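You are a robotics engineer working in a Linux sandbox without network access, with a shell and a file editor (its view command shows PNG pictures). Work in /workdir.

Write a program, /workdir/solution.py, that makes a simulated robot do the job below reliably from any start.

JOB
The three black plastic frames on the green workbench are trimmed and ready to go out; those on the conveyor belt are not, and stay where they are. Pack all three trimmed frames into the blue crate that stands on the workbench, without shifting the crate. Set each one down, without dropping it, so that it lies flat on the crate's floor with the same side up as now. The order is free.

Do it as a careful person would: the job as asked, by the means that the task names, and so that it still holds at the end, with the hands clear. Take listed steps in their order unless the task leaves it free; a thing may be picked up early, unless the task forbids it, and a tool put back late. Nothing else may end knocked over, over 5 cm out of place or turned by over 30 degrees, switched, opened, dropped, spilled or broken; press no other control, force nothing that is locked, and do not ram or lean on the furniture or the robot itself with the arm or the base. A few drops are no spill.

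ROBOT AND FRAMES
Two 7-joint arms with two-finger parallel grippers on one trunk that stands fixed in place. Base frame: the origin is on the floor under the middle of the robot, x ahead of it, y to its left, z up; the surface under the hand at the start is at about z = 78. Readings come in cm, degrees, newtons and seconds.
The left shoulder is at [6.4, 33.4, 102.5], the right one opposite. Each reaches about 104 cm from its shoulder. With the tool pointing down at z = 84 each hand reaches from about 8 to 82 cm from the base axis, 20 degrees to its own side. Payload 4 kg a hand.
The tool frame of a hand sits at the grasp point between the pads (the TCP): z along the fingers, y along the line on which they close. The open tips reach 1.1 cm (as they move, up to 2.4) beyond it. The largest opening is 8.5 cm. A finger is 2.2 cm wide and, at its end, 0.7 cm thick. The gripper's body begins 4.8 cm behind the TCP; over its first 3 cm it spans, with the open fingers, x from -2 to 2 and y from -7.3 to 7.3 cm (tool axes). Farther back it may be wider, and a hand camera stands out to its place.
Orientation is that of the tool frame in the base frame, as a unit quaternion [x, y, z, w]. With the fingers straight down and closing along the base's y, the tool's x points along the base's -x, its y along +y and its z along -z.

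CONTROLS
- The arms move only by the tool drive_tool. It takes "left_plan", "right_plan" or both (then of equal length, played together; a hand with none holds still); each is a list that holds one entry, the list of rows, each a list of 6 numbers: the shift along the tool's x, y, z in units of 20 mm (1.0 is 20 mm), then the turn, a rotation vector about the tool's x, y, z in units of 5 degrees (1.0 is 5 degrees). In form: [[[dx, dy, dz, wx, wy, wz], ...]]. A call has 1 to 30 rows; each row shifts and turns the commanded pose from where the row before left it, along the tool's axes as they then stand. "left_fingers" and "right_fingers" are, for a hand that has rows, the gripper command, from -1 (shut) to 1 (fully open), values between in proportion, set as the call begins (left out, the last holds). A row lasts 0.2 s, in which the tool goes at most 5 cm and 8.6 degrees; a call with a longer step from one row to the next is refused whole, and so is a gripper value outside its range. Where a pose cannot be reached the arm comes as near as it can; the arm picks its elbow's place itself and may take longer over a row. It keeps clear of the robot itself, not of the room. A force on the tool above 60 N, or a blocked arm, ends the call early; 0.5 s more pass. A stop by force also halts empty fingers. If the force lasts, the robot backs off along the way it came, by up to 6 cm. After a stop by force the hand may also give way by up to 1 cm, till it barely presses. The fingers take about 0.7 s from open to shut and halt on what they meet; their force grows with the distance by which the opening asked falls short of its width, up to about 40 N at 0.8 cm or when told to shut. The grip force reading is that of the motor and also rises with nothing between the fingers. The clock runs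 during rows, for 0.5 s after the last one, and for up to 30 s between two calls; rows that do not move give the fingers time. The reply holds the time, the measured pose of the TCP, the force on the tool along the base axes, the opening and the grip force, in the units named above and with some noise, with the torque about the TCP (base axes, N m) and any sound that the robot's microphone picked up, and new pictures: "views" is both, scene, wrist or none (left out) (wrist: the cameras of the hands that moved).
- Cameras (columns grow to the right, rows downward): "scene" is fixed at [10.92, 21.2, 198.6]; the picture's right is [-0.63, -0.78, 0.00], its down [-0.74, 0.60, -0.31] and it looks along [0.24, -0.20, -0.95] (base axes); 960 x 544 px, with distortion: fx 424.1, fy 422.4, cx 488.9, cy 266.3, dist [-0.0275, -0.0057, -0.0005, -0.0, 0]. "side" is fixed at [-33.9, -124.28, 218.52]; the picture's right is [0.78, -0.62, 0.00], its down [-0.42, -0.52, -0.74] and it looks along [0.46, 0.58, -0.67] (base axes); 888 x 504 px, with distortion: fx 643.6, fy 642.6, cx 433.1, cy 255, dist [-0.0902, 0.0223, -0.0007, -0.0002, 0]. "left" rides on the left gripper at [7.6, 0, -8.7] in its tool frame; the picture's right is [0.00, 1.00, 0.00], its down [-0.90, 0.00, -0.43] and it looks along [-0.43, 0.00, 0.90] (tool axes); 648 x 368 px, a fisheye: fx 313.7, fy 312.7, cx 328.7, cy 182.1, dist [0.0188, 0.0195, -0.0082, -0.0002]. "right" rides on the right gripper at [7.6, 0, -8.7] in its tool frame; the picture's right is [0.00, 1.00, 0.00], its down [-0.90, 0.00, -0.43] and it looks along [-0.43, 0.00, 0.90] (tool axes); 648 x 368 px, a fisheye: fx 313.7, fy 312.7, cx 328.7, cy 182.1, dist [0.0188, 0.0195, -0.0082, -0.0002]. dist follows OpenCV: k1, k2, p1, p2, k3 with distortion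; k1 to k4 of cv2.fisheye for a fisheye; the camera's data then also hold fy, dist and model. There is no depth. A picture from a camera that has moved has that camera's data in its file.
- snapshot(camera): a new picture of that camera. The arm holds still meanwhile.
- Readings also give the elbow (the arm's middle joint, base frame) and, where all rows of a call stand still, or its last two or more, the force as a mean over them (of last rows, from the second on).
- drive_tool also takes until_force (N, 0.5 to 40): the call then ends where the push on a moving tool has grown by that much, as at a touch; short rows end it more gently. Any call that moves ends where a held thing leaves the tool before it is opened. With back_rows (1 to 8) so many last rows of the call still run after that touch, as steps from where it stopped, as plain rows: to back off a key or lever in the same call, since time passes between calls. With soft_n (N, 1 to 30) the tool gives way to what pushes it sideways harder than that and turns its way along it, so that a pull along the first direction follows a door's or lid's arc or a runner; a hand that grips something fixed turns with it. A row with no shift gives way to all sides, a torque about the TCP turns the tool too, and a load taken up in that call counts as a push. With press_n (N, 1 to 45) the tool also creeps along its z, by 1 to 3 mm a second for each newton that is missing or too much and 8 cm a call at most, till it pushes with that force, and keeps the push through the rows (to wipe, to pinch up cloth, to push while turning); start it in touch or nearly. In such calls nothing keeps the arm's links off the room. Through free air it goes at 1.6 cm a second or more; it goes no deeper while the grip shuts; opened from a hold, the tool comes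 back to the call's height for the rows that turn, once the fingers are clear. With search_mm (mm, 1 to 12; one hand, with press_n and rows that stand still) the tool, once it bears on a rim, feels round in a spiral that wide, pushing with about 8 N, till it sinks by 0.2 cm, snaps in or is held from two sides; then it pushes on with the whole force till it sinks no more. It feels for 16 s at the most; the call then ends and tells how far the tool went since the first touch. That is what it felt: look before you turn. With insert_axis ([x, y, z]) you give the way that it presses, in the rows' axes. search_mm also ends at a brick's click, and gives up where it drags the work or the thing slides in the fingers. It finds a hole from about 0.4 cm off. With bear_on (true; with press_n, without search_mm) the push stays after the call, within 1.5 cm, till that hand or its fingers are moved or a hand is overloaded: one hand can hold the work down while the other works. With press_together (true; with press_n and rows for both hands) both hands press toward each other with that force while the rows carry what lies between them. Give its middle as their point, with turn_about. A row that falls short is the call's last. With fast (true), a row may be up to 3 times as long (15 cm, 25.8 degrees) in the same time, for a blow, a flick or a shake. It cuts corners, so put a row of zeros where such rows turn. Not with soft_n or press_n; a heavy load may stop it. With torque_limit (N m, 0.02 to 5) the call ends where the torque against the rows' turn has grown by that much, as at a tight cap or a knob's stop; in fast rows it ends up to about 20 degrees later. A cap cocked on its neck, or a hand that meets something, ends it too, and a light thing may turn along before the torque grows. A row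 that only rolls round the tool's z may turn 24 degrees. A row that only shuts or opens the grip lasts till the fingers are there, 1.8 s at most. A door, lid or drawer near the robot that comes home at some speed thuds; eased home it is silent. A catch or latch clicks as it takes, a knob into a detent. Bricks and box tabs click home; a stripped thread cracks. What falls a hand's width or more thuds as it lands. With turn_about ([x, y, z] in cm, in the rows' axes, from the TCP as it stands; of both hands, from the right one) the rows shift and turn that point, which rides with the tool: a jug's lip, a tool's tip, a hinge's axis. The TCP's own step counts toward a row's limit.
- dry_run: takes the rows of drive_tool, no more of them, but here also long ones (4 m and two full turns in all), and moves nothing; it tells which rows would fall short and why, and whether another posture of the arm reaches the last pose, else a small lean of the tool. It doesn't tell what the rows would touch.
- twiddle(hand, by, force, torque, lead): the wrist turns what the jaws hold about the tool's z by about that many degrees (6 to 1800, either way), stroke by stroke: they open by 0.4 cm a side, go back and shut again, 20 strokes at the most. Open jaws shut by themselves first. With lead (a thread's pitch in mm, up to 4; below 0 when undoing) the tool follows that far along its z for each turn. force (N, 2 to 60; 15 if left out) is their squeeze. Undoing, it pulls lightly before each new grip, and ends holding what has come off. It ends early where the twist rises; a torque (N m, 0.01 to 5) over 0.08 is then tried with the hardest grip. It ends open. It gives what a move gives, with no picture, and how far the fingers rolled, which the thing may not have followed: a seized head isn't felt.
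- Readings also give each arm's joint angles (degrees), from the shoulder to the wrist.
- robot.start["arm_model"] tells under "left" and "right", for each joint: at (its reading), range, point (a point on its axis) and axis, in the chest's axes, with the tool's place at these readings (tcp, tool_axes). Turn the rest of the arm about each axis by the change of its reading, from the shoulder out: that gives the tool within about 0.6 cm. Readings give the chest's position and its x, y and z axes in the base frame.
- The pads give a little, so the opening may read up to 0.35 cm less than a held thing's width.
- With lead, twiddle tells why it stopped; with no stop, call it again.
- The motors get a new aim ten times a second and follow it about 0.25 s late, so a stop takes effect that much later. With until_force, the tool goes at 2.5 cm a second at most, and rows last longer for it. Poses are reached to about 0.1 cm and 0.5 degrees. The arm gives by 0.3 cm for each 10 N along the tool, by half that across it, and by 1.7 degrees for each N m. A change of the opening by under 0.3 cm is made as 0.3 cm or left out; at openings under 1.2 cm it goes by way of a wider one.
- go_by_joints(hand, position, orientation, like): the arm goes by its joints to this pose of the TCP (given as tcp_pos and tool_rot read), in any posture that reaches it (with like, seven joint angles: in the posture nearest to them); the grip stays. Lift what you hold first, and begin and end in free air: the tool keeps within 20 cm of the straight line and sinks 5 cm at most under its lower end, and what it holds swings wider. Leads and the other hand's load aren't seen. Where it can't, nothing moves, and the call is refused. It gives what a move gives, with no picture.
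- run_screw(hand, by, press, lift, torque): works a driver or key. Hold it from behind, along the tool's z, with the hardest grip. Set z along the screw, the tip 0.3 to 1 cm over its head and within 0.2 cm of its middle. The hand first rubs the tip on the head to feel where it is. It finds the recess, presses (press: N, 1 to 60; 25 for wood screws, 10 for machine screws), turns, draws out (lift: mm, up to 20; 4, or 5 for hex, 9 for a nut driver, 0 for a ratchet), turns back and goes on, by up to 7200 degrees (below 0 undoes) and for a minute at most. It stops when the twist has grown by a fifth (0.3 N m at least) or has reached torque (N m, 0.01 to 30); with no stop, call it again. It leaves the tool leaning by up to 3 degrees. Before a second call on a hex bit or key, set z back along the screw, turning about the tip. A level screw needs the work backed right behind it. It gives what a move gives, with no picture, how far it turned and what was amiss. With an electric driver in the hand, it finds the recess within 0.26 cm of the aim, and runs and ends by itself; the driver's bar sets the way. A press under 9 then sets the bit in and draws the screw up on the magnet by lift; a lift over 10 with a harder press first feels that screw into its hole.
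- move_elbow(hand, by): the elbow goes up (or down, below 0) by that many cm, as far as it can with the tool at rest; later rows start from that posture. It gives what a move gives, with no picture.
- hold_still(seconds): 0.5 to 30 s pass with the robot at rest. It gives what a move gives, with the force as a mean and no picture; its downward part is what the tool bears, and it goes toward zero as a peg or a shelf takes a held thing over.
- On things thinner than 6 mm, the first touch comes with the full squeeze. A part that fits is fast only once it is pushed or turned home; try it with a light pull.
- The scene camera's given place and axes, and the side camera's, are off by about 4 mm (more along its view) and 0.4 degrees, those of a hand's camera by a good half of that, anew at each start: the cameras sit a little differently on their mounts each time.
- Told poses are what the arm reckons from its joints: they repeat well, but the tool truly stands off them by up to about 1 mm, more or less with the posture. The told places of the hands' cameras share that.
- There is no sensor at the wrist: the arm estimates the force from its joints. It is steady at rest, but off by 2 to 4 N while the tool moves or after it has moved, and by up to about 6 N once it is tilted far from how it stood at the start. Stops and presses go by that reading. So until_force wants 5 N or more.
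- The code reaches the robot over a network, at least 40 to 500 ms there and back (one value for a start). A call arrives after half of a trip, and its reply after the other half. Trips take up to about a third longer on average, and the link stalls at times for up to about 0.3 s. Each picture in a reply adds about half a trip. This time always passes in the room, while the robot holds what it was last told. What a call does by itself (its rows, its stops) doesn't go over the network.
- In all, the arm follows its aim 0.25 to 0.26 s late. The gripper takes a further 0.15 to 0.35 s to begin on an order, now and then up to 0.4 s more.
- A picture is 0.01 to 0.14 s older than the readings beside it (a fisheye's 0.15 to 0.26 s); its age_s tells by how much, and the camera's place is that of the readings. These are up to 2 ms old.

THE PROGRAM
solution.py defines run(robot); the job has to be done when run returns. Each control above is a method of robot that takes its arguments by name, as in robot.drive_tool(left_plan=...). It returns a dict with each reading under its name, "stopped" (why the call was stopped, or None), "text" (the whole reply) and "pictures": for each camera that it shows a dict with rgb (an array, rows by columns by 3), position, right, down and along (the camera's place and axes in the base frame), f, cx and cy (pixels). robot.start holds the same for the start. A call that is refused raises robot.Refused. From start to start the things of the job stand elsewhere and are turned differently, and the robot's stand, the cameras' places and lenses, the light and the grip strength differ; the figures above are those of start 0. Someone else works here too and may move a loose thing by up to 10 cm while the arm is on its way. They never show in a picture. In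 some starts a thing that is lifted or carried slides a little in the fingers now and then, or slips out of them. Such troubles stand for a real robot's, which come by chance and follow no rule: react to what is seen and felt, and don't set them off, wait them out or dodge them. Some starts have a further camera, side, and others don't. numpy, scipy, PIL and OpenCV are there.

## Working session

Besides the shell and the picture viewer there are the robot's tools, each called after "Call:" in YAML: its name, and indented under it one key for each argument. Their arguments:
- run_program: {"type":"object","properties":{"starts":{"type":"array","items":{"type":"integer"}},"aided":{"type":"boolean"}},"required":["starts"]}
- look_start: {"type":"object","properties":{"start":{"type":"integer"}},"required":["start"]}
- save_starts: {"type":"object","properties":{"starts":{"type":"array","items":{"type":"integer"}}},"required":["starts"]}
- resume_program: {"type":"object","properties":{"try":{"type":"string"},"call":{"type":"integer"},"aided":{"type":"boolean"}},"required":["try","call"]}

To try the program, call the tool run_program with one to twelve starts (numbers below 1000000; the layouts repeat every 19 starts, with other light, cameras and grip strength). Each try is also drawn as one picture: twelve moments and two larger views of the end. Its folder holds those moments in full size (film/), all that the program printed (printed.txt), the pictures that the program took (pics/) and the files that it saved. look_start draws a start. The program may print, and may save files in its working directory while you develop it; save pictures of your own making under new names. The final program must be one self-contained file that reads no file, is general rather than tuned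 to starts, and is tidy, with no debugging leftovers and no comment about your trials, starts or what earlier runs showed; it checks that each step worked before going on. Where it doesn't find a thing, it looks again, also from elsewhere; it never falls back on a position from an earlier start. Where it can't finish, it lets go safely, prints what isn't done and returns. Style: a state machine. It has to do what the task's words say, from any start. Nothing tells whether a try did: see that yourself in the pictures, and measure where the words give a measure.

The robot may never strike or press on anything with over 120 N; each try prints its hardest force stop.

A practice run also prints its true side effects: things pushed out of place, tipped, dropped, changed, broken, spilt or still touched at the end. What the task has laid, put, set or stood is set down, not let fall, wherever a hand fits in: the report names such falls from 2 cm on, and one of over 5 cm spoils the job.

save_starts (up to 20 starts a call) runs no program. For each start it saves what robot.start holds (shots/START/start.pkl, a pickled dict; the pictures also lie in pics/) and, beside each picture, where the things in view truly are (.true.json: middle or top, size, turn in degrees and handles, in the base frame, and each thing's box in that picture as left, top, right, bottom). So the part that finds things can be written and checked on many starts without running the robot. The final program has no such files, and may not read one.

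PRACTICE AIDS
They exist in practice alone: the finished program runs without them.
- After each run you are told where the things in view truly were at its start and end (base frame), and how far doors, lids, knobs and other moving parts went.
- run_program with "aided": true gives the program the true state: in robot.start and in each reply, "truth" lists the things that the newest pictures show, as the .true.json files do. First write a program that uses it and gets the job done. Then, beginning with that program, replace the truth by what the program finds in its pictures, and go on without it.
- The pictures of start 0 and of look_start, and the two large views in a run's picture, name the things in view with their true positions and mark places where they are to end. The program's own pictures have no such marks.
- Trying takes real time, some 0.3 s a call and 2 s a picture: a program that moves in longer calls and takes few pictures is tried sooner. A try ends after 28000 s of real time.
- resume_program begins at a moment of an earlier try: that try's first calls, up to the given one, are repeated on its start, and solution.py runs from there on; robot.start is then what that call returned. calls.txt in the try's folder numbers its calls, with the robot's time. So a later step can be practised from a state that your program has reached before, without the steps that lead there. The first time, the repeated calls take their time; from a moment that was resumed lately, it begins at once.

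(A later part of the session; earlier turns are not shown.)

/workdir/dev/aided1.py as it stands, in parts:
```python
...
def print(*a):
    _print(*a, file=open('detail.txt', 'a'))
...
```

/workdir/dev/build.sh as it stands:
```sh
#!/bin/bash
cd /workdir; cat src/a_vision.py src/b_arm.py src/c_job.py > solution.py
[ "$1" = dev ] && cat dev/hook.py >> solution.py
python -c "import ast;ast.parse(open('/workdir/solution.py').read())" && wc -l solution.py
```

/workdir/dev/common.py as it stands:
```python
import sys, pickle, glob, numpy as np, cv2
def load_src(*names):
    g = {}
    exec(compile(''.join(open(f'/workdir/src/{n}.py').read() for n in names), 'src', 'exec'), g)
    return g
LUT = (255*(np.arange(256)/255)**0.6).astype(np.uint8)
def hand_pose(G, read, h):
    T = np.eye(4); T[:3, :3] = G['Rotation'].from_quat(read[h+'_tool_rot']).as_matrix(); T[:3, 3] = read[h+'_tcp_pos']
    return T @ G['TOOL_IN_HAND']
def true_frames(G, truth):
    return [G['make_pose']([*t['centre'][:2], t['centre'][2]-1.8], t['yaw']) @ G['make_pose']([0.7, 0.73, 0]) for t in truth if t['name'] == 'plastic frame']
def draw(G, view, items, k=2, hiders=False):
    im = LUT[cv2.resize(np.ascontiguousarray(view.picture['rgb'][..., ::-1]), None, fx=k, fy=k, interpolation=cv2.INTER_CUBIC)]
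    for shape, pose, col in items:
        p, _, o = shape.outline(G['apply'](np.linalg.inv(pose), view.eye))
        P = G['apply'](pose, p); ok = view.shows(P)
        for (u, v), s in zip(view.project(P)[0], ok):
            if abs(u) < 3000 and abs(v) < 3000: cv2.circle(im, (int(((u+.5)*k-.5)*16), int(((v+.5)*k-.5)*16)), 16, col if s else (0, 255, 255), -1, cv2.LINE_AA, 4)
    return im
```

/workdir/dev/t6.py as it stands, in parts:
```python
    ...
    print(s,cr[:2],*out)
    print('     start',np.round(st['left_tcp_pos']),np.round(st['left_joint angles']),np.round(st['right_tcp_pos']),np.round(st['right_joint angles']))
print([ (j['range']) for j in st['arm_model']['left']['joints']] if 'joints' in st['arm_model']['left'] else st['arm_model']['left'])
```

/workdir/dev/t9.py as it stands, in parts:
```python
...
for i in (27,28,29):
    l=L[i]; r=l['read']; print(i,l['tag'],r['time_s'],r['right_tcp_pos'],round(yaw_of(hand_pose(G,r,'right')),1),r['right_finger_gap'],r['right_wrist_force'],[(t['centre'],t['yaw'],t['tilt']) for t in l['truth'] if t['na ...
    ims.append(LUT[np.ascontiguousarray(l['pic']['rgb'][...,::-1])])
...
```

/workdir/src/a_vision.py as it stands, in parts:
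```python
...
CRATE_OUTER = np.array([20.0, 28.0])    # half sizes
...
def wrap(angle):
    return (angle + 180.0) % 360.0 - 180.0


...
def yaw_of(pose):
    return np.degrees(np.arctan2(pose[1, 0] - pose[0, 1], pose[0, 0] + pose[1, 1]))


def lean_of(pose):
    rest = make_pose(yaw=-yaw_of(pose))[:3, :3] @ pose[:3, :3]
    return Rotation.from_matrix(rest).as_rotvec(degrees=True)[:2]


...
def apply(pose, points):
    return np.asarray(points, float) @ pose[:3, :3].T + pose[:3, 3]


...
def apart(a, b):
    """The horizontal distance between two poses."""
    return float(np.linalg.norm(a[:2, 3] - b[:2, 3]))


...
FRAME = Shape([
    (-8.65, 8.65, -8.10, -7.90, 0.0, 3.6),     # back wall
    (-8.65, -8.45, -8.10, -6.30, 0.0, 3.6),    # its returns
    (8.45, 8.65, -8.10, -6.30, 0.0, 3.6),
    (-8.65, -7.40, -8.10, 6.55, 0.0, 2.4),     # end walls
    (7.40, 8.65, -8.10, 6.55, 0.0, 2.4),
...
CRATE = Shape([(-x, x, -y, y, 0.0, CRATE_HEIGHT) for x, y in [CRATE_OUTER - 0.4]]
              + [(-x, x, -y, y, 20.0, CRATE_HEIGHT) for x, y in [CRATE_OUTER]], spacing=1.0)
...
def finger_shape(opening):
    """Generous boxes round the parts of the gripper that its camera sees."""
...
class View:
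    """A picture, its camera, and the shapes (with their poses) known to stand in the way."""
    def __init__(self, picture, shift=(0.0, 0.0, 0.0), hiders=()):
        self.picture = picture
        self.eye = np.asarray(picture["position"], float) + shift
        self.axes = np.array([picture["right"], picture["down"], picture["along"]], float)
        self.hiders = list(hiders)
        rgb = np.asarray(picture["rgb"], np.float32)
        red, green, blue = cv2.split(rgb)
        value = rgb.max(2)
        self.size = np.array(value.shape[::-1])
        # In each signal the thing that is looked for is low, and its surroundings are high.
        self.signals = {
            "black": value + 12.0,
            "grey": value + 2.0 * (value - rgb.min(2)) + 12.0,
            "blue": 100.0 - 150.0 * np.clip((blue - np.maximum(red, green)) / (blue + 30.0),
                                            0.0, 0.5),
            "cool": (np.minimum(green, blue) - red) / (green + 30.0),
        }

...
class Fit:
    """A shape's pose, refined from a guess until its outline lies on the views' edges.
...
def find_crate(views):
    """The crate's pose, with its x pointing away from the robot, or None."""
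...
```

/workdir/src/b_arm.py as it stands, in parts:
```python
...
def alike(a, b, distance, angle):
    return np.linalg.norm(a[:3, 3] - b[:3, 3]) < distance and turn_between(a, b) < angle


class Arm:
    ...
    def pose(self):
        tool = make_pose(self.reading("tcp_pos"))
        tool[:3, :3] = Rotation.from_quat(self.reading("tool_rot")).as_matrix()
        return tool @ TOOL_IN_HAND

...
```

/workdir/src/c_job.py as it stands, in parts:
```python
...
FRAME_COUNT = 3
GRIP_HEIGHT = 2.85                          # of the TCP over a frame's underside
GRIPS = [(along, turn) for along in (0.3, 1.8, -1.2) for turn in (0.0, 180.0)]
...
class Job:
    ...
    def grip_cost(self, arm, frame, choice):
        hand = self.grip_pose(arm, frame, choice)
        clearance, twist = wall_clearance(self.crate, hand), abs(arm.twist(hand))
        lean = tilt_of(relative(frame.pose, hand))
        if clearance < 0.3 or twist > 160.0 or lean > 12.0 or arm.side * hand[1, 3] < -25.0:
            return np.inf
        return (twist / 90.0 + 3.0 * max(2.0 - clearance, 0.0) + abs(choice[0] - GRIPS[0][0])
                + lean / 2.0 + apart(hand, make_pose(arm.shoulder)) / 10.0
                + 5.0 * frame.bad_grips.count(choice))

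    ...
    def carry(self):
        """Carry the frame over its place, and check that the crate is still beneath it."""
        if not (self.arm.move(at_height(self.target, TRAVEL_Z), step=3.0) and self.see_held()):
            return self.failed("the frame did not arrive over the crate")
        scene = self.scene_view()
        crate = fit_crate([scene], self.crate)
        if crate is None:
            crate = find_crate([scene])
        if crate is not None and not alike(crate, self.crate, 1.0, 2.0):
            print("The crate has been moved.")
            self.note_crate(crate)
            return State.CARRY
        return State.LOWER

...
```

View /workdir/dev/m1.png

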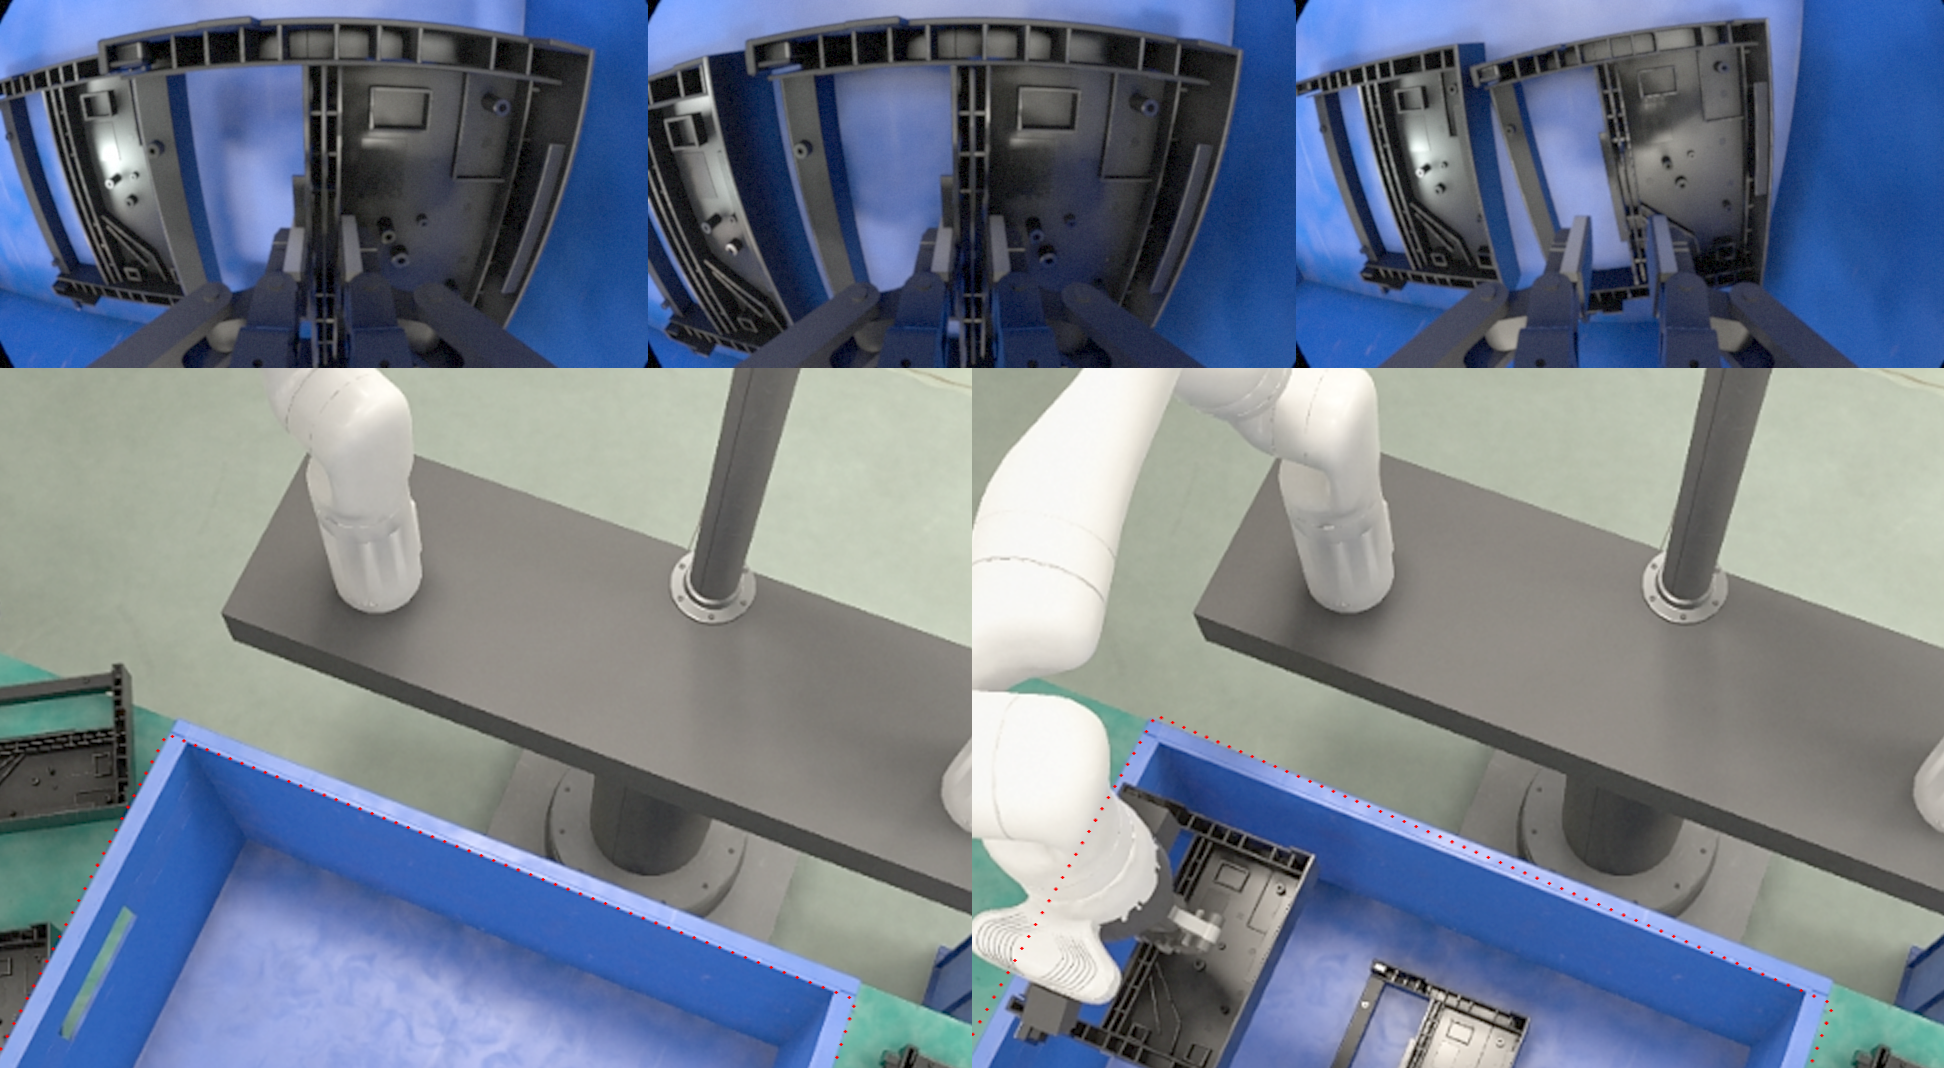

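```bash
cd /workdir/dev; cat > t10.py <<'EOF'
from common import *
from multiprocessing import Pool
G = load_src('a_vision'); globals().update(G)
def mk(l,cap):
    v=View(l['pic'],hiders=[] if l['cam']=='scene' else [(finger_shape(l['read'][l['cam']+'_finger_gap']), hand_pose(G,l['read'],l['cam']))])
    r,g,b=cv2.split(np.asarray(l['pic']['rgb'],np.float32))
    v.signals['blue']=100-75/cap*np.clip((b-np.maximum(r,g))/(b+30),0,cap); return v
def one(run):
    L = pickle.load(open(run+'/log.pkl', 'rb')); out={}
    cr = [t for l in L for t in l['truth'] if t['name']=='blue crate'][0]; cr = cr.get('top', cr.get('centre'))
    for cap in (.5,.3,.2,.15):
        sv=[mk(l,cap) for l in L if l['cam']=='scene']; hv=[mk(l,cap) for l in L if l['cam']!='scene' and l['tag']=='survey'][:4]
        r=find_crate(sv[:1])
        if r is None: out[cap]=[9]*9; continue
        F=lambda vs,g: Fit(vs, CRATE, "blue", g, (3.0, 3.0, 0.0, 0.0, 0.0, 6.0), 3.0)
        h=F(hv,r); fs=[F([v],r) for v in sv[1:]]; h2=find_crate(hv)
        out[cap]=[*(h.pose[:2,3]-cr[:2]),yaw_of(h.pose),h.support,np.linalg.norm(r[:2,3]-cr[:2]),max(apart(f.pose,r) for f in fs),max(abs(yaw_of(f.pose)-yaw_of(r)) for f in fs),min(f.support for f in fs), 9 if h2 is None else apart(h2,h.pose)]
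    return out
runs=sorted(glob.glob('/workdir/runs/0[01][8901]_*'))
with Pool(4) as p: R=p.map(one,runs)
np.set_printoptions(linewidth=150,suppress=True)
print('hand dx dy yaw support | scene err | drift, yaw drift, min support | hand-only')
for cap in R[0]:
    A=np.array([r[cap] for r in R]); print(cap,'mean',A.mean(0).round(2),'\n   max',A.max(0).round(2),'\n   min',A.min(0).round(2), (A[:,8]>1).sum())
EOF
nproc; python t10.py
```

```text
2
hand dx dy yaw support | scene err | drift, yaw drift, min support | hand-only
0.5 mean [0.22 0.26 0.11 0.86 0.69 0.12 0.16 0.8  0.  ] 
   max [0.84 0.54 0.5  0.94 1.38 0.79 2.03 0.91 0.  ] 
   min [-0.16 -0.04 -0.32  0.73  0.2   0.02  0.02  0.59  0.  ] 0
0.3 mean [0.21 0.3  0.17 0.86 0.66 0.12 0.12 0.79 0.  ] 
   max [0.65 0.58 0.67 0.96 1.4  0.35 0.52 0.9  0.01] 
   min [-0.15 -0.03 -0.35  0.68  0.21  0.02  0.01  0.58  0.  ] 0
0.2 mean [0.22 0.33 0.21 0.82 0.65 0.18 0.22 0.77 0.  ] 
   max [0.72 0.74 0.72 0.95 1.4  0.56 0.82 0.9  0.01] 
   min [-0.14 -0.14 -0.36  0.67  0.1   0.02  0.02  0.51  0.  ] 0
0.15 mean [0.22 0.35 0.21 0.79 0.67 0.23 0.26 0.75 0.  ] 
   max [0.76 0.79 0.75 0.92 1.4  0.77 1.02 0.9  0.04] 
   min [-0.13 -0.23 -0.38  0.62  0.08  0.02  0.02  0.49  0.  ] 0
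```

```bash
cd /workdir; python - <<'EOF'
p='src/a_vision.py'; s=open(p).read()
s=s.replace('''            "blue": 100.0 - 150.0 * np.clip((blue - np.maximum(red, green)) / (blue + 30.0),
                                            0.0, 0.5),
''','''            "blue": 100.0 - 250.0 * np.clip((blue - np.maximum(red, green)) / (blue + 30.0),
                                            0.0, 0.3),
''')
open(p,'w').write(s)
p='src/c_job.py'; s=open(p).read()
s=s.replace("GRIP_HEIGHT = 2.85 ","GRIP_HEIGHT = 3.25 ")
s=s.replace("alike(crate, self.crate, 1.0, 2.0)","alike(crate, self.crate, 1.2, 3.0)")
s=s.replace("if clearance < 0.3 or","if clearance < -0.5 or")
open(p,'w').write(s)
EOF
dev/build.sh dev; cd dev; cat > t11.py <<'EOF'
from common import *
G = load_src('a_vision'); globals().update(G)
for run in sorted(glob.glob('/workdir/runs/0[01][8901]_*')):
    L = pickle.load(open(run+'/log.pkl', 'rb'))
    cr = [t for l in L for t in l['truth'] if t['name']=='blue crate'][0]; cr = np.array(cr.get('top', cr.get('centre')))
    seen=[]
    for l in L:
        for T in true_frames(G,l['truth']):
            if abs(T[2,3]-78)<.15 and all(apart(T,S)>.6 for S in seen): seen.append(T)
    if len(seen)>3:
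        T=seen[-1]; o=min(seen[:3],key=lambda S:apart(S,T)); P=apply(T,FRAME.edge_samples[:,0])[:,:2]
        oth=min(np.linalg.norm(P[::3,None]-apply(S,FRAME.edge_samples[::3,0])[None,:,:2],axis=2).min() for S in seen[:3] if S is not o)
        print(run[-11:],len(seen),o[:2,3].round(),T[:2,3].round(),'d %.1f turn %.0f crate gap %.1f other %.1f roll %.1f xmin-crate %.1f'%(apart(o,T),wrap(yaw_of(T)-yaw_of(o)),(np.abs(P-cr[:2])-CRATE_OUTER).max(1).min(),oth,np.linalg.norm(P-cr[:2]-[11,51],axis=1).min()-5,P[:,0].min()-cr[0]))
EOF
python t11.py
```

```text
1034 solution.py
/009_start1 4 [ 36. -48.] [ 38. -39.] d 9.2 turn 3 crate gap 1.3 other 7.8 roll 77.5 xmin-crate -24.4
009_start10 5 [ 62. -52.] [ 63. -42.] d 9.7 turn 1 crate gap 3.6 other 4.3 roll 77.6 xmin-crate 1.2
009_start11 4 [ 63. -55.] [ 63. -49.] d 6.7 turn 0 crate gap 9.0 other 8.6 roll 83.3 xmin-crate -5.0
/009_start9 4 [43. 46.] [35. 46.] d 7.5 turn 1 crate gap 8.2 other 73.0 roll 14.4 xmin-crate -27.7
/010_start1 4 [ 36. -48.] [ 43. -43.] d 9.0 turn -1 crate gap 5.0 other 2.0 roll 80.1 xmin-crate -19.3
011_start12 4 [41. 43.] [36. 43.] d 5.2 turn 0 crate gap 2.8 other 69.8 roll 12.3 xmin-crate -27.3
011_start15 4 [ 32. -47.] [ 34. -41.] d 6.9 turn -4 crate gap 1.4 other 5.2 roll 79.4 xmin-crate -24.6
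011_start17 4 [ 45. -51.] [ 40. -55.] d 6.3 turn -1 crate gap 10.9 other 7.5 roll 89.5 xmin-crate -28.2
011_start19 4 [38. 44.] [41. 39.] d 5.6 turn 1 crate gap 1.8 other 61.2 roll 15.2 xmin-crate -27.1
011_start20 4 [ 36. -48.] [ 40. -46.] d 5.1 turn 0 crate gap 7.8 other 3.4 roll 83.3 xmin-crate -22.2
011_start23 4 [ 38. -54.] [ 45. -51.] d 7.6 turn 1 crate gap 6.1 other 2.6 roll 82.6 xmin-crate -22.6
```

Call:
run_program:
  starts: [101,102,103,104,105,106,107,108,109,110,111,112]

```text
start 101: the program ran to its end; ended at 332 s after 153 calls; force stops 0; side effects: blue crate was pushed out of place; picture: runs/012_start101/film.png
truly, at the start (base frame, cm): plastic frame middle [63.4, -47.4, 79.8], turned 14.0 degrees; blue crate top [57.0, -5.0, 78.6], turned -90.0 degrees; plastic frame middle [39.5, -50.6, 79.8], turned 95.0 degrees; plastic frame middle [42.7, 43.4, 79.8], turned -93.0 degrees; blue crate middle [57.0, -5.0, 90.5], turned -90.0 degrees; sprue nippers middle [42.1, -75.2, 78.5], turned -90.0 degrees; black nipper handle middle [46.3, -74.9, 78.5], turned to 20.0 degrees (shut 0.0, open 20.0)
truly, at the end (base frame, cm): plastic frame middle [45.0, -22.9, 80.4], turned -4.0 degrees; blue crate top [51.6, -6.5, 78.6], turned -94.0 degrees; plastic frame middle [47.5, -6.5, 80.4], turned 176.0 degrees; plastic frame middle [48.4, 10.0, 80.4], turned 176.0 degrees; stretch film roll middle [68.0, 46.0, 90.5], turned -90.0 degrees
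truly, parts that move: black nipper handle turns from 0 (shut) to 20 (open) degrees: 20 at the start, 20 to 20 on the way, 20 at the end; start button slides from 0 (shut) to 4 (open) mm: -0 at the start, -0 to -0 on the way, -0 at the end; stop button slides from 0 (shut) to 4 (open) mm: -0 at the start, -0 to -0 on the way, -0 at the end; emergency stop knob slides from 0 (shut) to 7 (open) mm: 0 at the start, 0 to 0 on the way, 0 at the end; speed dial turns from -130 (shut) to 130 (open) degrees: 0 at the start, 0 to 0 on the way, 0 at the end; direction switch turns from -45 (shut) to 45 (open) degrees: -45 at the start, -45 to -45 on the way, -45 at the end; eye switch turns from -45 (shut) to 45 (open) degrees: -45 at the start, -45 to -45 on the way, -45 at the end; gauge switch slides from 0 (shut) to 18 (open) mm: 0 at the start, 0 to 0 on the way, 0 at the end
right hand: the frame did not come to rest on the crate's floor
The crate has been moved.
All 3 frames lie flat in the crate.

start 102: the program ran to its end; ended at 253 s after 118 calls; force stops 0; side effects: none; picture: runs/012_start102/film.png
truly, at the start (base frame, cm): plastic frame middle [52.8, -41.2, 79.8], turned -78.0 degrees; blue crate top [47.0, 0.0, 78.6], turned -90.0 degrees; plastic frame middle [29.6, -41.9, 79.8], turned -149.0 degrees; plastic frame middle [41.6, 45.5, 79.8], turned -103.0 degrees; blue crate middle [47.0, 0.0, 90.5], turned -90.0 degrees; gauge switch middle [76.0, -51.2, 83.3], slid to 0.0 (shut 0.0, open 1.8); black nipper handle middle [36.3, -69.9, 78.5], turned to 20.0 degrees (shut 0.0, open 20.0); sprue nippers middle [32.1, -70.2, 78.5], turned -90.0 degrees; stretch film roll middle [58.0, 51.0, 90.5], turned -90.0 degrees; emergency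 stop knob middle [74.8, 37.5, 86.0], slid to 0.0 (shut 0.0, open 0.7)
truly, at the end (base frame, cm): plastic frame middle [42.8, -15.6, 80.4], turned 0.0 degrees; blue crate top [47.0, 0.0, 78.6], turned -90.0 degrees; plastic frame middle [44.1, 1.0, 80.4], turned -179.0 degrees; plastic frame middle [44.2, 17.4, 80.4], turned -180.0 degrees; stretch film roll middle [58.0, 51.0, 90.5], turned -90.0 degrees
truly, parts that move: gauge switch slides from 0 (shut) to 18 (open) mm: 0 at the start, 0 to 0 on the way, 0 at the end; black nipper handle turns from 0 (shut) to 20 (open) degrees: 20 at the start, 20 to 20 on the way, 20 at the end; emergency stop knob slides from 0 (shut) to 7 (open) mm: 0 at the start, 0 to 0 on the way, 0 at the end; stop button slides from 0 (shut) to 4 (open) mm: -0 at the start, -0 to -0 on the way, -0 at the end; start button slides from 0 (shut) to 4 (open) mm: -0 at the start, -0 to -0 on the way, -0 at the end; direction switch turns from -45 (shut) to 45 (open) degrees: -45 at the start, -45 to -45 on the way, -45 at the end; speed dial turns from -130 (shut) to 130 (open) degrees: 0 at the start, 0 to 0 on the way, 0 at the end; bench lamp switch turns from -12 (shut) to 12 (open) degrees: 12 at the start, 12 to 12 on the way, 12 at the end
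All 3 frames lie flat in the crate.

start 103: the program ran to its end; ended at 235 s after 128 calls; force stops 0; side effects: none; picture: runs/012_start103/film.png
truly, at the start (base frame, cm): plastic frame middle [64.8, -62.7, 79.8], turned -101.0 degrees; blue crate top [57.0, -5.0, 78.6], turned -90.0 degrees; plastic frame middle [38.9, -46.6, 79.8], turned 41.0 degrees; plastic frame middle [51.5, 34.7, 79.8], turned 7.0 degrees; blue crate middle [57.0, -5.0, 90.5], turned -90.0 degrees; sprue nippers middle [42.2, -75.2, 78.5], turned -90.0 degrees; black nipper handle middle [46.4, -74.9, 78.5], turned to 20.0 degrees (shut 0.0, open 20.0)
truly, at the end (base frame, cm): plastic frame middle [52.2, -21.3, 80.4], turned 0.0 degrees; blue crate top [57.0, -5.0, 78.6], turned -90.0 degrees; plastic frame middle [52.3, -4.8, 80.4], turned 0.0 degrees; plastic frame middle [52.2, 11.8, 80.4], turned 0.0 degrees; stretch film roll middle [68.0, 46.0, 90.5], turned -90.0 degrees
truly, parts that move: black nipper handle turns from 0 (shut) to 20 (open) degrees: 20 at the start, 20 to 20 on the way, 20 at the end; start button slides from 0 (shut) to 4 (open) mm: -0 at the start, -0 to -0 on the way, -0 at the end; stop button slides from 0 (shut) to 4 (open) mm: -0 at the start, -0 to -0 on the way, -0 at the end; emergency stop knob slides from 0 (shut) to 7 (open) mm: 0 at the start, 0 to 0 on the way, 0 at the end; speed dial turns from -130 (shut) to 130 (open) degrees: 0 at the start, 0 to 0 on the way, 0 at the end; direction switch turns from -45 (shut) to 45 (open) degrees: -45 at the start, -45 to -45 on the way, -45 at the end; eye switch turns from -45 (shut) to 45 (open) degrees: -45 at the start, -45 to -45 on the way, -45 at the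 end; gauge switch slides from 0 (shut) to 18 (open) mm: 0 at the start, 0 to 0 on the way, 0 at the end
right hand: the frame has moved
All 3 frames lie flat in the crate.

start 104: the program ran to its end; ended at 244 s after 127 calls; force stops 0; side effects: none; picture: runs/012_start104/film.png
truly, at the start (base frame, cm): plastic frame middle [62.5, -42.6, 79.8], turned -118.0 degrees; blue crate top [52.0, 0.0, 78.6], turned -90.0 degrees; plastic frame middle [37.9, -45.3, 79.8], turned 21.0 degrees; plastic frame middle [42.4, 45.4, 79.8], turned 11.0 degrees; blue crate middle [52.0, 0.0, 90.5], turned -90.0 degrees; gauge switch middle [81.0, -51.2, 83.3], slid to 0.0 (shut 0.0, open 1.8); black nipper handle middle [41.3, -69.9, 78.5], turned to 20.0 degrees (shut 0.0, open 20.0)
truly, at the end (base frame, cm): plastic frame middle [49.0, -16.3, 80.4], turned 180.0 degrees; blue crate top [52.0, 0.0, 78.6], turned -90.0 degrees; plastic frame middle [47.5, 0.2, 80.4], turned 0.0 degrees; plastic frame middle [47.5, 16.7, 80.4], turned 0.0 degrees; stretch film roll middle [63.0, 51.0, 90.5], turned -90.0 degrees
truly, parts that move: gauge switch slides from 0 (shut) to 18 (open) mm: 0 at the start, 0 to 0 on the way, 0 at the end; black nipper handle turns from 0 (shut) to 20 (open) degrees: 20 at the start, 20 to 20 on the way, 20 at the end; emergency stop knob slides from 0 (shut) to 7 (open) mm: 0 at the start, 0 to 0 on the way, 0 at the end; stop button slides from 0 (shut) to 4 (open) mm: -0 at the start, -0 to -0 on the way, -0 at the end; direction switch turns from -45 (shut) to 45 (open) degrees: -45 at the start, -45 to -45 on the way, -45 at the end; speed dial turns from -130 (shut) to 130 (open) degrees: 0 at the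 start, 0 to 0 on the way, 0 at the end; eye switch turns from -45 (shut) to 45 (open) degrees: -45 at the start, -45 to -45 on the way, -45 at the end; start button slides from 0 (shut) to 4 (open) mm: -0 at the start, -0 to -0 on the way, -0 at the end
right hand: the frame has moved
All 3 frames lie flat in the crate.

start 105: the program ran to its end; ended at 233 s after 127 calls; force stops 0; side effects: none; picture: runs/012_start105/film.png
truly, at the start (base frame, cm): plastic frame middle [60.9, -51.6, 79.8], turned -82.0 degrees; blue crate top [52.0, 0.0, 78.6], turned -90.0 degrees; plastic frame middle [38.4, -43.3, 79.8], turned 34.0 degrees; plastic frame middle [38.8, 40.5, 79.8], turned 161.0 degrees; blue crate middle [52.0, 0.0, 90.5], turned -90.0 degrees; gauge switch middle [81.0, -51.2, 83.3], slid to 0.0 (shut 0.0, open 1.8); black nipper handle middle [41.4, -69.9, 78.5], turned to 20.0 degrees (shut 0.0, open 20.0); sprue nippers middle [37.2, -70.2, 78.5], turned -90.0 degrees
truly, at the end (base frame, cm): plastic frame middle [47.5, -15.8, 80.4], turned 0.0 degrees; blue crate top [52.0, 0.0, 78.6], turned -90.0 degrees; plastic frame middle [47.5, 0.5, 80.4], turned 0.0 degrees; plastic frame middle [48.8, 17.1, 80.4], turned 180.0 degrees; stretch film roll middle [63.0, 51.0, 90.5], turned -90.0 degrees
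truly, parts that move: gauge switch slides from 0 (shut) to 18 (open) mm: 0 at the start, 0 to 0 on the way, 0 at the end; black nipper handle turns from 0 (shut) to 20 (open) degrees: 20 at the start, 20 to 20 on the way, 20 at the end; emergency stop knob slides from 0 (shut) to 7 (open) mm: 0 at the start, 0 to 0 on the way, 0 at the end; stop button slides from 0 (shut) to 4 (open) mm: -0 at the start, -0 to -0 on the way, -0 at the end; start button slides from 0 (shut) to 4 (open) mm: -0 at the start, -0 to -0 on the way, -0 at the end; direction switch turns from -45 (shut) to 45 (open) degrees: -45 at the start, -45 to -45 on the way, -45 at the end; speed dial turns from -130 (shut) to 130 (open) degrees: 0 at the start, 0 to 0 on the way, 0 at the end; eye switch turns from -45 (shut) to 45 (open) degrees: -45 at the start, -45 to -45 on the way, -45 at the end
right hand: the frame has moved
All 3 frames lie flat in the crate.

start 106: the program ran to its end; ended at 222 s after 119 calls; force stops 0; side effects: none; picture: runs/012_start106/film.png
truly, at the start (base frame, cm): plastic frame middle [63.9, -55.3, 79.8], turned 142.0 degrees; blue crate top [57.0, 0.0, 78.6], turned -90.0 degrees; plastic frame middle [36.3, -41.8, 79.8], turned 86.0 degrees; plastic frame middle [37.2, 37.4, 79.8], turned -4.0 degrees; blue crate middle [57.0, 0.0, 90.5], turned -90.0 degrees; sprue nippers middle [42.1, -70.2, 78.5], turned -90.0 degrees; black nipper handle middle [46.3, -69.9, 78.5], turned to 20.0 degrees (shut 0.0, open 20.0)
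truly, at the end (base frame, cm): plastic frame middle [53.7, -16.3, 80.4], turned -179.0 degrees; blue crate top [57.0, 0.0, 78.6], turned -90.0 degrees; plastic frame middle [53.6, 0.2, 80.4], turned -180.0 degrees; plastic frame middle [52.3, 16.7, 80.4], turned 0.0 degrees; stretch film roll middle [68.0, 51.0, 90.5], turned -90.0 degrees
truly, parts that move: black nipper handle turns from 0 (shut) to 20 (open) degrees: 20 at the start, 20 to 20 on the way, 20 at the end; emergency stop knob slides from 0 (shut) to 7 (open) mm: 0 at the start, 0 to 0 on the way, 0 at the end; stop button slides from 0 (shut) to 4 (open) mm: -0 at the start, -0 to -0 on the way, -0 at the end; start button slides from 0 (shut) to 4 (open) mm: -0 at the start, -0 to -0 on the way, -0 at the end; direction switch turns from -45 (shut) to 45 (open) degrees: -45 at the start, -45 to -45 on the way, -45 at the end; speed dial turns from -130 (shut) to 130 (open) degrees: 0 at the start, 0 to 0 on the way, 0 at the end; eye switch turns from -45 (shut) to 45 (open) degrees: -45 at the start, -45 to -45 on the way, -45 at the end; gauge switch slides from 0 (shut) to 18 (open) mm: 0 at the start, 0 to 0 on the way, 0 at the end
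All 3 frames lie flat in the crate.

start 107: the program ran to its end; ended at 281 s after 127 calls; force stops 0; side effects: none; picture: runs/012_start107/film.png
truly, at the start (base frame, cm): plastic frame middle [61.3, -53.3, 79.8], turned 76.0 degrees; blue crate top [52.0, 0.0, 78.6], turned -90.0 degrees; plastic frame middle [38.9, -49.6, 79.8], turned -74.0 degrees; plastic frame middle [40.8, 42.1, 79.8], turned 48.0 degrees; blue crate middle [52.0, 0.0, 90.5], turned -90.0 degrees; black nipper handle middle [41.3, -69.9, 78.5], turned to 20.0 degrees (shut 0.0, open 20.0); sprue nippers middle [37.1, -70.2, 78.5], turned -90.0 degrees
truly, at the end (base frame, cm): plastic frame middle [47.6, -16.3, 80.4], turned 0.0 degrees; blue crate top [52.0, 0.0, 78.6], turned -90.0 degrees; plastic frame middle [47.5, 0.4, 80.4], turned 0.0 degrees; plastic frame middle [47.7, 16.7, 80.4], turned 0.0 degrees; stretch film roll middle [63.0, 51.0, 90.5], turned -90.0 degrees
truly, parts that move: black nipper handle turns from 0 (shut) to 20 (open) degrees: 20 at the start, 20 to 20 on the way, 20 at the end; emergency stop knob slides from 0 (shut) to 7 (open) mm: 0 at the start, 0 to 0 on the way, 0 at the end; stop button slides from 0 (shut) to 4 (open) mm: -0 at the start, -0 to -0 on the way, -0 at the end; start button slides from 0 (shut) to 4 (open) mm: -0 at the start, -0 to -0 on the way, -0 at the end; direction switch turns from -45 (shut) to 45 (open) degrees: -45 at the start, -45 to -45 on the way, -45 at the end; speed dial turns from -130 (shut) to 130 (open) degrees: 0 at the start, 0 to 0 on the way, 0 at the end; eye switch turns from -45 (shut) to 45 (open) degrees: -45 at the start, -45 to -45 on the way, -45 at the end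; bench lamp switch turns from -12 (shut) to 12 (open) degrees: 12 at the start, 12 to 12 on the way, 12 at the end
right hand: the frame has moved
All 3 frames lie flat in the crate.

start 108: the program ran to its end; ended at 208 s after 117 calls; force stops 0; side effects: none; picture: runs/012_start108/film.png
truly, at the start (base frame, cm): plastic frame middle [63.7, -44.1, 79.8], turned -83.0 degrees; blue crate top [51.9, -0.9, 78.6], turned -90.0 degrees; plastic frame middle [39.5, -41.5, 79.8], turned -118.0 degrees; plastic frame middle [36.1, 42.7, 79.8], turned 5.0 degrees; blue crate middle [51.9, -0.9, 90.5], turned -90.0 degrees; emergency stop knob middle [79.8, 37.5, 86.0], slid to 0.0 (shut 0.0, open 0.7)
truly, at the end (base frame, cm): plastic frame middle [47.4, -17.4, 80.4], turned 0.0 degrees; blue crate top [51.9, -0.9, 78.6], turned -90.0 degrees; plastic frame middle [48.7, -0.7, 80.4], turned -179.0 degrees; plastic frame middle [47.2, 15.7, 80.4], turned 0.0 degrees; stretch film roll middle [63.0, 51.0, 90.5], turned -90.0 degrees
truly, parts that move: emergency stop knob slides from 0 (shut) to 7 (open) mm: 0 at the start, 0 to 0 on the way, 0 at the end; stop button slides from 0 (shut) to 4 (open) mm: -0 at the start, -0 to -0 on the way, -0 at the end; start button slides from 0 (shut) to 4 (open) mm: -0 at the start, -0 to -0 on the way, -0 at the end; direction switch turns from -45 (shut) to 45 (open) degrees: -45 at the start, -45 to -45 on the way, -45 at the end; speed dial turns from -130 (shut) to 130 (open) degrees: 0 at the start, 0 to 0 on the way, 0 at the end; eye switch turns from -45 (shut) to 45 (open) degrees: -45 at the start, -45 to -45 on the way, -45 at the end; bench lamp switch turns from -12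 (shut) to 12 (open) degrees: 12 at the start, 12 to 12 on the way, 12 at the end; gauge switch slides from 0 (shut) to 18 (open) mm: 0 at the start, 0 to 0 on the way, 0 at the end
All 3 frames lie flat in the crate.

start 109: the program ran to its end; ended at 253 s after 117 calls; force stops 0; side effects: none; picture: runs/012_start109/film.png
truly, at the start (base frame, cm): plastic frame middle [62.9, -39.9, 79.8], turned -87.0 degrees; blue crate top [52.0, 0.0, 78.6], turned -90.0 degrees; plastic frame middle [33.6, -43.5, 79.8], turned 112.0 degrees; plastic frame middle [47.5, 49.1, 79.8], turned 93.0 degrees; blue crate middle [52.0, 0.0, 90.5], turned -90.0 degrees; gauge switch middle [81.0, -51.2, 83.3], slid to 0.0 (shut 0.0, open 1.8); black nipper handle middle [41.4, -69.9, 78.5], turned to 20.0 degrees (shut 0.0, open 20.0); sprue nippers middle [37.2, -70.2, 78.5], turned -90.0 degrees
truly, at the end (base frame, cm): plastic frame middle [47.5, -16.2, 80.4], turned 0.0 degrees; blue crate top [52.0, 0.0, 78.6], turned -90.0 degrees; plastic frame middle [49.2, 0.4, 80.4], turned 180.0 degrees; plastic frame middle [47.8, 16.9, 80.4], turned 0.0 degrees; stretch film roll middle [63.0, 51.0, 90.5], turned -90.0 degrees
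truly, parts that move: gauge switch slides from 0 (shut) to 18 (open) mm: 0 at the start, 0 to 0 on the way, 0 at the end; black nipper handle turns from 0 (shut) to 20 (open) degrees: 20 at the start, 20 to 20 on the way, 20 at the end; emergency stop knob slides from 0 (shut) to 7 (open) mm: 0 at the start, 0 to 0 on the way, 0 at the end; stop button slides from 0 (shut) to 4 (open) mm: -0 at the start, -0 to -0 on the way, -0 at the end; start button slides from 0 (shut) to 4 (open) mm: -0 at the start, -0 to -0 on the way, -0 at the end; direction switch turns from -45 (shut) to 45 (open) degrees: -45 at the start, -45 to -45 on the way, -45 at the end; speed dial turns from -130 (shut) to 130 (open) degrees: 0 at the start, 0 to 0 on the way, 0 at the end; eye switch turns from -45 (shut) to 45 (open) degrees: -45 at the start, -45 to -45 on the way, -45 at the end
All 3 frames lie flat in the crate.

start 110: the program ran to its end; ended at 248 s after 128 calls; force stops 0; side effects: none; picture: runs/012_start110/film.png
truly, at the start (base frame, cm): plastic frame middle [56.3, -53.2, 79.8], turned -96.0 degrees; blue crate top [47.0, 0.0, 78.6], turned -90.0 degrees; plastic frame middle [30.5, -47.0, 79.8], turned -46.0 degrees; plastic frame middle [29.0, 50.7, 79.8], turned 8.0 degrees; blue crate middle [47.0, 0.0, 90.5], turned -90.0 degrees; gauge switch middle [76.0, -51.2, 83.3], slid to 0.0 (shut 0.0, open 1.8); black nipper handle middle [36.4, -69.9, 78.5], turned to 20.0 degrees (shut 0.0, open 20.0); sprue nippers middle [32.2, -70.2, 78.5], turned -90.0 degrees
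truly, at the end (base frame, cm): plastic frame middle [42.8, -15.5, 80.4], turned 0.0 degrees; blue crate top [47.0, 0.0, 78.6], turned -90.0 degrees; plastic frame middle [42.9, 0.9, 80.4], turned 0.0 degrees; plastic frame middle [43.0, 17.4, 80.4], turned 0.0 degrees; stretch film roll middle [58.0, 51.0, 90.5], turned -90.0 degrees
truly, parts that move: gauge switch slides from 0 (shut) to 18 (open) mm: 0 at the start, 0 to 0 on the way, 0 at the end; black nipper handle turns from 0 (shut) to 20 (open) degrees: 20 at the start, 20 to 20 on the way, 20 at the end; emergency stop knob slides from 0 (shut) to 7 (open) mm: 0 at the start, 0 to 0 on the way, 0 at the end; stop button slides from 0 (shut) to 4 (open) mm: -0 at the start, -0 to -0 on the way, -0 at the end; direction switch turns from -45 (shut) to 45 (open) degrees: -45 at the start, -45 to -45 on the way, -45 at the end; speed dial turns from -130 (shut) to 130 (open) degrees: 0 at the start, 0 to 0 on the way, 0 at the end; bench lamp switch turns from -12 (shut) to 12 (open) degrees: 12 at the start, 12 to 12 on the way, 12 at the end; eye switch turns from -45 (shut) to 45 (open) degrees: -45 at the start, -45 to -45 on the way, -45 at the end
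right hand: the frame has moved
All 3 frames lie flat in the crate.

start 111: the program ran to its end; ended at 264 s after 119 calls; force stops 0; side effects: none; picture: runs/012_start111/film.png
truly, at the start (base frame, cm): plastic frame middle [62.7, -44.6, 79.8], turned -2.0 degrees; blue crate top [52.0, 0.0, 78.6], turned -90.0 degrees; plastic frame middle [36.7, -45.4, 79.8], turned -42.0 degrees; plastic frame middle [32.7, 49.7, 79.8], turned -107.0 degrees; blue crate middle [52.0, 0.0, 90.5], turned -90.0 degrees; emergency stop knob middle [79.8, 37.5, 86.0], slid to 0.0 (shut 0.0, open 0.7)
truly, at the end (base frame, cm): plastic frame middle [47.4, -16.4, 80.4], turned 0.0 degrees; blue crate top [52.0, 0.0, 78.6], turned -90.0 degrees; plastic frame middle [47.2, 0.1, 80.4], turned 0.0 degrees; plastic frame middle [48.7, 16.5, 80.4], turned -180.0 degrees; stretch film roll middle [63.0, 51.0, 90.5], turned -90.0 degrees
truly, parts that move: emergency stop knob slides from 0 (shut) to 7 (open) mm: 0 at the start, 0 to 0 on the way, 0 at the end; stop button slides from 0 (shut) to 4 (open) mm: -0 at the start, -0 to -0 on the way, -0 at the end; start button slides from 0 (shut) to 4 (open) mm: -0 at the start, -0 to -0 on the way, -0 at the end; direction switch turns from -45 (shut) to 45 (open) degrees: -45 at the start, -45 to -45 on the way, -45 at the end; speed dial turns from -130 (shut) to 130 (open) degrees: 0 at the start, 0 to 0 on the way, 0 at the end; eye switch turns from -45 (shut) to 45 (open) degrees: -45 at the start, -45 to -45 on the way, -45 at the end; bench lamp switch turns from -12 (shut) to 12 (open) degrees: 12 at the start, 12 to 12 on the way, 12 at the end; gauge switch slides from 0 (shut) to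 18 (open) mm: 0 at the start, 0 to 0 on the way, 0 at the end
All 3 frames lie flat in the crate.

start 112: the program ran to its end; ended at 253 s after 125 calls; force stops 0; side effects: none; picture: runs/012_start112/film.png
truly, at the start (base frame, cm): plastic frame middle [65.0, -52.3, 79.8], turned -90.0 degrees; blue crate top [57.0, -5.0, 78.6], turned -90.0 degrees; plastic frame middle [44.6, -50.4, 79.8], turned -119.0 degrees; plastic frame middle [46.6, 42.3, 79.8], turned -145.0 degrees; blue crate middle [57.0, -5.0, 90.5], turned -90.0 degrees; sprue nippers middle [42.1, -75.2, 78.5], turned -90.0 degrees; black nipper handle middle [46.3, -74.9, 78.5], turned to 20.0 degrees (shut 0.0, open 20.0)
truly, at the end (base frame, cm): plastic frame middle [52.3, -21.4, 80.4], turned 0.0 degrees; blue crate top [57.0, -5.0, 78.6], turned -90.0 degrees; plastic frame middle [53.6, -4.8, 80.4], turned -180.0 degrees; plastic frame middle [53.4, 11.9, 80.4], turned -180.0 degrees; stretch film roll middle [68.0, 46.0, 90.5], turned -90.0 degrees
truly, parts that move: black nipper handle turns from 0 (shut) to 20 (open) degrees: 20 at the start, 20 to 20 on the way, 20 at the end; start button slides from 0 (shut) to 4 (open) mm: -0 at the start, -0 to -0 on the way, -0 at the end; stop button slides from 0 (shut) to 4 (open) mm: -0 at the start, -0 to -0 on the way, -0 at the end; emergency stop knob slides from 0 (shut) to 7 (open) mm: 0 at the start, 0 to 0 on the way, 0 at the end; speed dial turns from -130 (shut) to 130 (open) degrees: 0 at the start, 0 to 0 on the way, 0 at the end; direction switch turns from -45 (shut) to 45 (open) degrees: -45 at the start, -45 to -45 on the way, -45 at the end; eye switch turns from -45 (shut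) to 45 (open) degrees: -45 at the start, -45 to -45 on the way, -45 at the end; gauge switch slides from 0 (shut) to 18 (open) mm: 0 at the start, 0 to 0 on the way, 0 at the end
right hand: the frame has moved
All 3 frames lie flat in the crate.
```

```bash
cd /workdir; sed 's/stopped in row.*\[\]/touch/' runs/012_start101/detail.txt | cut -c1-200 | head -48; cd dev; cat > show.py <<'EOF'
from common import *
G = load_src('a_vision'); globals().update(G)
run=sys.argv[1]; idx=[int(a) for a in sys.argv[2:]]
L = pickle.load(open(f'/workdir/runs/{run}/log.pkl', 'rb')); ims=[]
for i in idx:
    l=L[i]; r=l['read']; h=l['cam']
    if h!='scene':
        H=hand_pose(G,r,h); print(i,l['tag'],h,r['time_s'],r[h+'_tcp_pos'],round(yaw_of(H),1),lean_of(H).round(1),r[h+'_finger_gap'],r[h+'_wrist_force'],r[h+'_joint angles'],r[h+'_elbow'])
    im=cv2.resize(LUT[np.ascontiguousarray(l['pic']['rgb'][...,::-1])],(648,368),interpolation=cv2.INTER_AREA)
    ims.append(cv2.putText(im,f"{i} {l['tag']}",(5,20),0,.7,(0,255,255),2))
while len(ims)%3: ims.append(ims[0]*0)
cv2.imwrite('m1.png',np.vstack([np.hstack(ims[i:i+3]) for i in range(0,len(ims),3)]))
EOF
```

```text
26.0 unfold -> SURVEY #0
47.1 survey -> CHOOSE #5 [50.24, -5.21, 78.0, -0.4, 0.0, 0.0] [0. 0. 0.] [[43.53, 42.78, 78.0, -92.85], [38.81, -49.55, 78.0, 94.99], [63.91, -45.95, 78.0, 14.02]]
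47.1 choose -> CALIBRATE #5 right (0.3, 180.0) [-4.   0.   0.6]
66.0 calibrate -> HOVER #7 [ 0.18 -0.23 -0.08]
71.0 hover -> ALIGN #8 [38.85, -49.98, 78.0, 94.79, 0.0, 0.0]
82.6 align -> GRIP #9 [38.78, -49.87, 78.0, 94.62, 0.0, 0.0]
89.3 grip -> LIFT #10 held [0.3, 0.0, -3.25, -180.0, 0.0, 0.0] 1.22 29.7
95.4 lift -> CARRY #11 held [0.26, 0.0, -3.26, -180.0, -0.0, -0.25] 1.22 29.8
100.7 carry -> LOWER #13 held [0.32, 0.0, -3.23, -180.0, -0.0, -0.25] 1.22 29.6
   ! 110.7 stopped in row 6 (right hand): the arm was blocked; the commanded pose is now the measured one ['the right wrist leant on something, up to 132 N', 'hardest press of base, trunk or arm so fa
110.7 lower -> PUT_BACK #14 held [-0.56, -0.0, -3.21, 180.0, 0.0, -35.61] 1.22 29.5
   ! 113.4 None ['the right wrist leant on something, up to 6 N', 'hardest press of base, trunk or arm so far: 68 N', 'stops so far: 1'] [45.8, -5.36, 111.21] 1.22
   ! 117.7 None ['hardest press of base, trunk or arm so far: 68 N', 'stops so far: 1'] [38.54, -48.47, 111.17] 1.22
   ! 124.5 None ['hardest press of base, trunk or arm so far: 68 N', 'stops so far: 1'] [38.51, -48.35, 96.48] 1.22
   ! 129.3 stopped in row 20 (right hand): the arm was blocked; the commanded pose is now the measured one ['the right wrist leant on something, up to 43 N', 'hardest press of base, trunk or arm so fa
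129.3 put_back -> BACK_OFF #14 held [-0.56, -0.0, -3.21, 180.0, 0.0, -35.61] 1.22 29.7
   ! 130.8 None ['the right wrist leant on something, up to 9 N', 'hardest press of base, trunk or arm so far: 68 N', 'stops so far: 2'] [38.67, -48.64, 87.87] 2.3
   ! 132.9 None ['the right wrist leant on something, up to 5 N', 'hardest press of base, trunk or arm so far: 68 N', 'stops so far: 2'] [38.28, -44.6, 93.61] 2.3
   ! 135.2 None ['hardest press of base, trunk or arm so far: 68 N', 'stops so far: 2'] [38.3, -44.49, 111.0] 2.3
136.2 back_off -> CHOOSE #15 [38.98, -50.04, 78.0, 93.29, 0.0, 0.0]
136.2 choose -> HOVER #15 right (0.3, 180.0) [-4.   0.   0.6]
   ! 140.0 None ['hardest press of base, trunk or arm so far: 68 N', 'stops so far: 2'] [39.01, -49.74, 111.01] 2.3
141.1 hover -> ALIGN #16 [39.0, -50.19, 78.0, 93.29, 0.0, 0.0]
   ! 142.4 None ['hardest press of base, trunk or arm so far: 68 N', 'stops so far: 2'] [38.96, -49.74, 111.01] 2.3
   ! 143.7 None ['hardest press of base, trunk or arm so far: 68 N', 'stops so far: 2'] [38.95, -49.86, 111.0] 2.3
   ! 145.3 None ['hardest press of base, trunk or arm so far: 68 N', 'stops so far: 2'] [38.99, -49.95, 100.0] 2.3
   ! 151.6 None ['hardest press of base, trunk or arm so far: 68 N', 'stops so far: 2'] [38.99, -49.97, 87.22] 2.3
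   ! 154.2 None ['hardest press of base, trunk or arm so far: 68 N', 'stops so far: 2'] [38.91, -49.8, 87.26] 2.3
155.2 align -> GRIP #18 [38.92, -50.08, 78.0, 93.09, 0.0, 0.0]
   ! 159.2 None ['hardest press of base, trunk or arm so far: 68 N', 'stops so far: 2'] [38.9, -49.8, 81.3] 2.3
   ! 161.9 None ['hardest press of base, trunk or arm so far: 68 N', 'stops so far: 2'] [38.89, -49.78, 81.31] 1.22
161.9 grip -> LIFT #19 held [0.3, 0.0, -3.25, -180.0, 0.0, 0.0] 1.22 29.8
   ! 163.8 None ['hardest press of base, trunk or arm so far: 68 N', 'stops so far: 2'] [38.93, -49.79, 86.28] 1.22
   ! 168.0 None ['hardest press of base, trunk or arm so far: 68 N', 'stops so far: 2'] [38.74, -49.7, 111.08] 1.22
168.0 lift -> CARRY #20 held [0.34, 0.0, -3.36, -180.0, 0.0, -0.23] 1.22 30.2
   ! 172.1 None ['hardest press of base, trunk or arm so far: 68 N', 'stops so far: 2'] [45.84, -5.91, 110.85] 1.22
173.2 carry -> CARRY #22 held [0.19, 0.0, -3.41, -180.0, 0.0, -0.21] 1.22 29.9
   ! 175.3 None ['hardest press of base, trunk or arm so far: 68 N', 'stops so far: 2'] [46.36, -7.24, 111.05] 1.22
176.4 carry -> LOWER #24 held [0.16, 0.0, -3.44, -180.0, -0.0, -0.12] 1.22 29.5
   ! 178.5 None ['hardest press of base, trunk or arm so far: 68 N', 'stops so far: 2'] [46.46, -7.18, 110.98] 1.22
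   ! 180.4 None ['hardest press of base, trunk or arm so far: 68 N', 'stops so far: 2'] [46.41, -7.03, 100.0] 1.22
   ! 182.4 None ['hardest press of base, trunk or arm so far: 68 N', 'stops so far: 2'] [46.42, -7.28, 87.03] 1.22
   ! 185.0 None ['hardest press of base, trunk or arm so far: 68 N', 'stops so far: 2'] [46.37, -7.17, 86.94] 1.22
   ! 188.7 stopped in row 14 (right hand): the force on the tool changed by as much as was asked; the commanded pose now lies on the row's line, as far along as the tool got ['hardest press of base, t
189.7 lower -> RELEASE #26 held [0.18, 0.0, -3.3, -180.0, 0.0, -0.37] 1.22 29.6
   ! 191.5 None ['hardest press of base, trunk or arm so far: 68 N', 'stops so far: 2'] [46.37, -7.13, 81.91] 2.3
   ! 193.5 None ['hardest press of base, trunk or arm so far: 68 N', 'stops so far: 2'] [46.2, -7.18, 88.92] 2.3
   ! 197.5 None ['hardest press of base, trunk or arm so far: 68 N', 'stops so far: 2'] [46.19, -7.11, 110.98] 2.3
```

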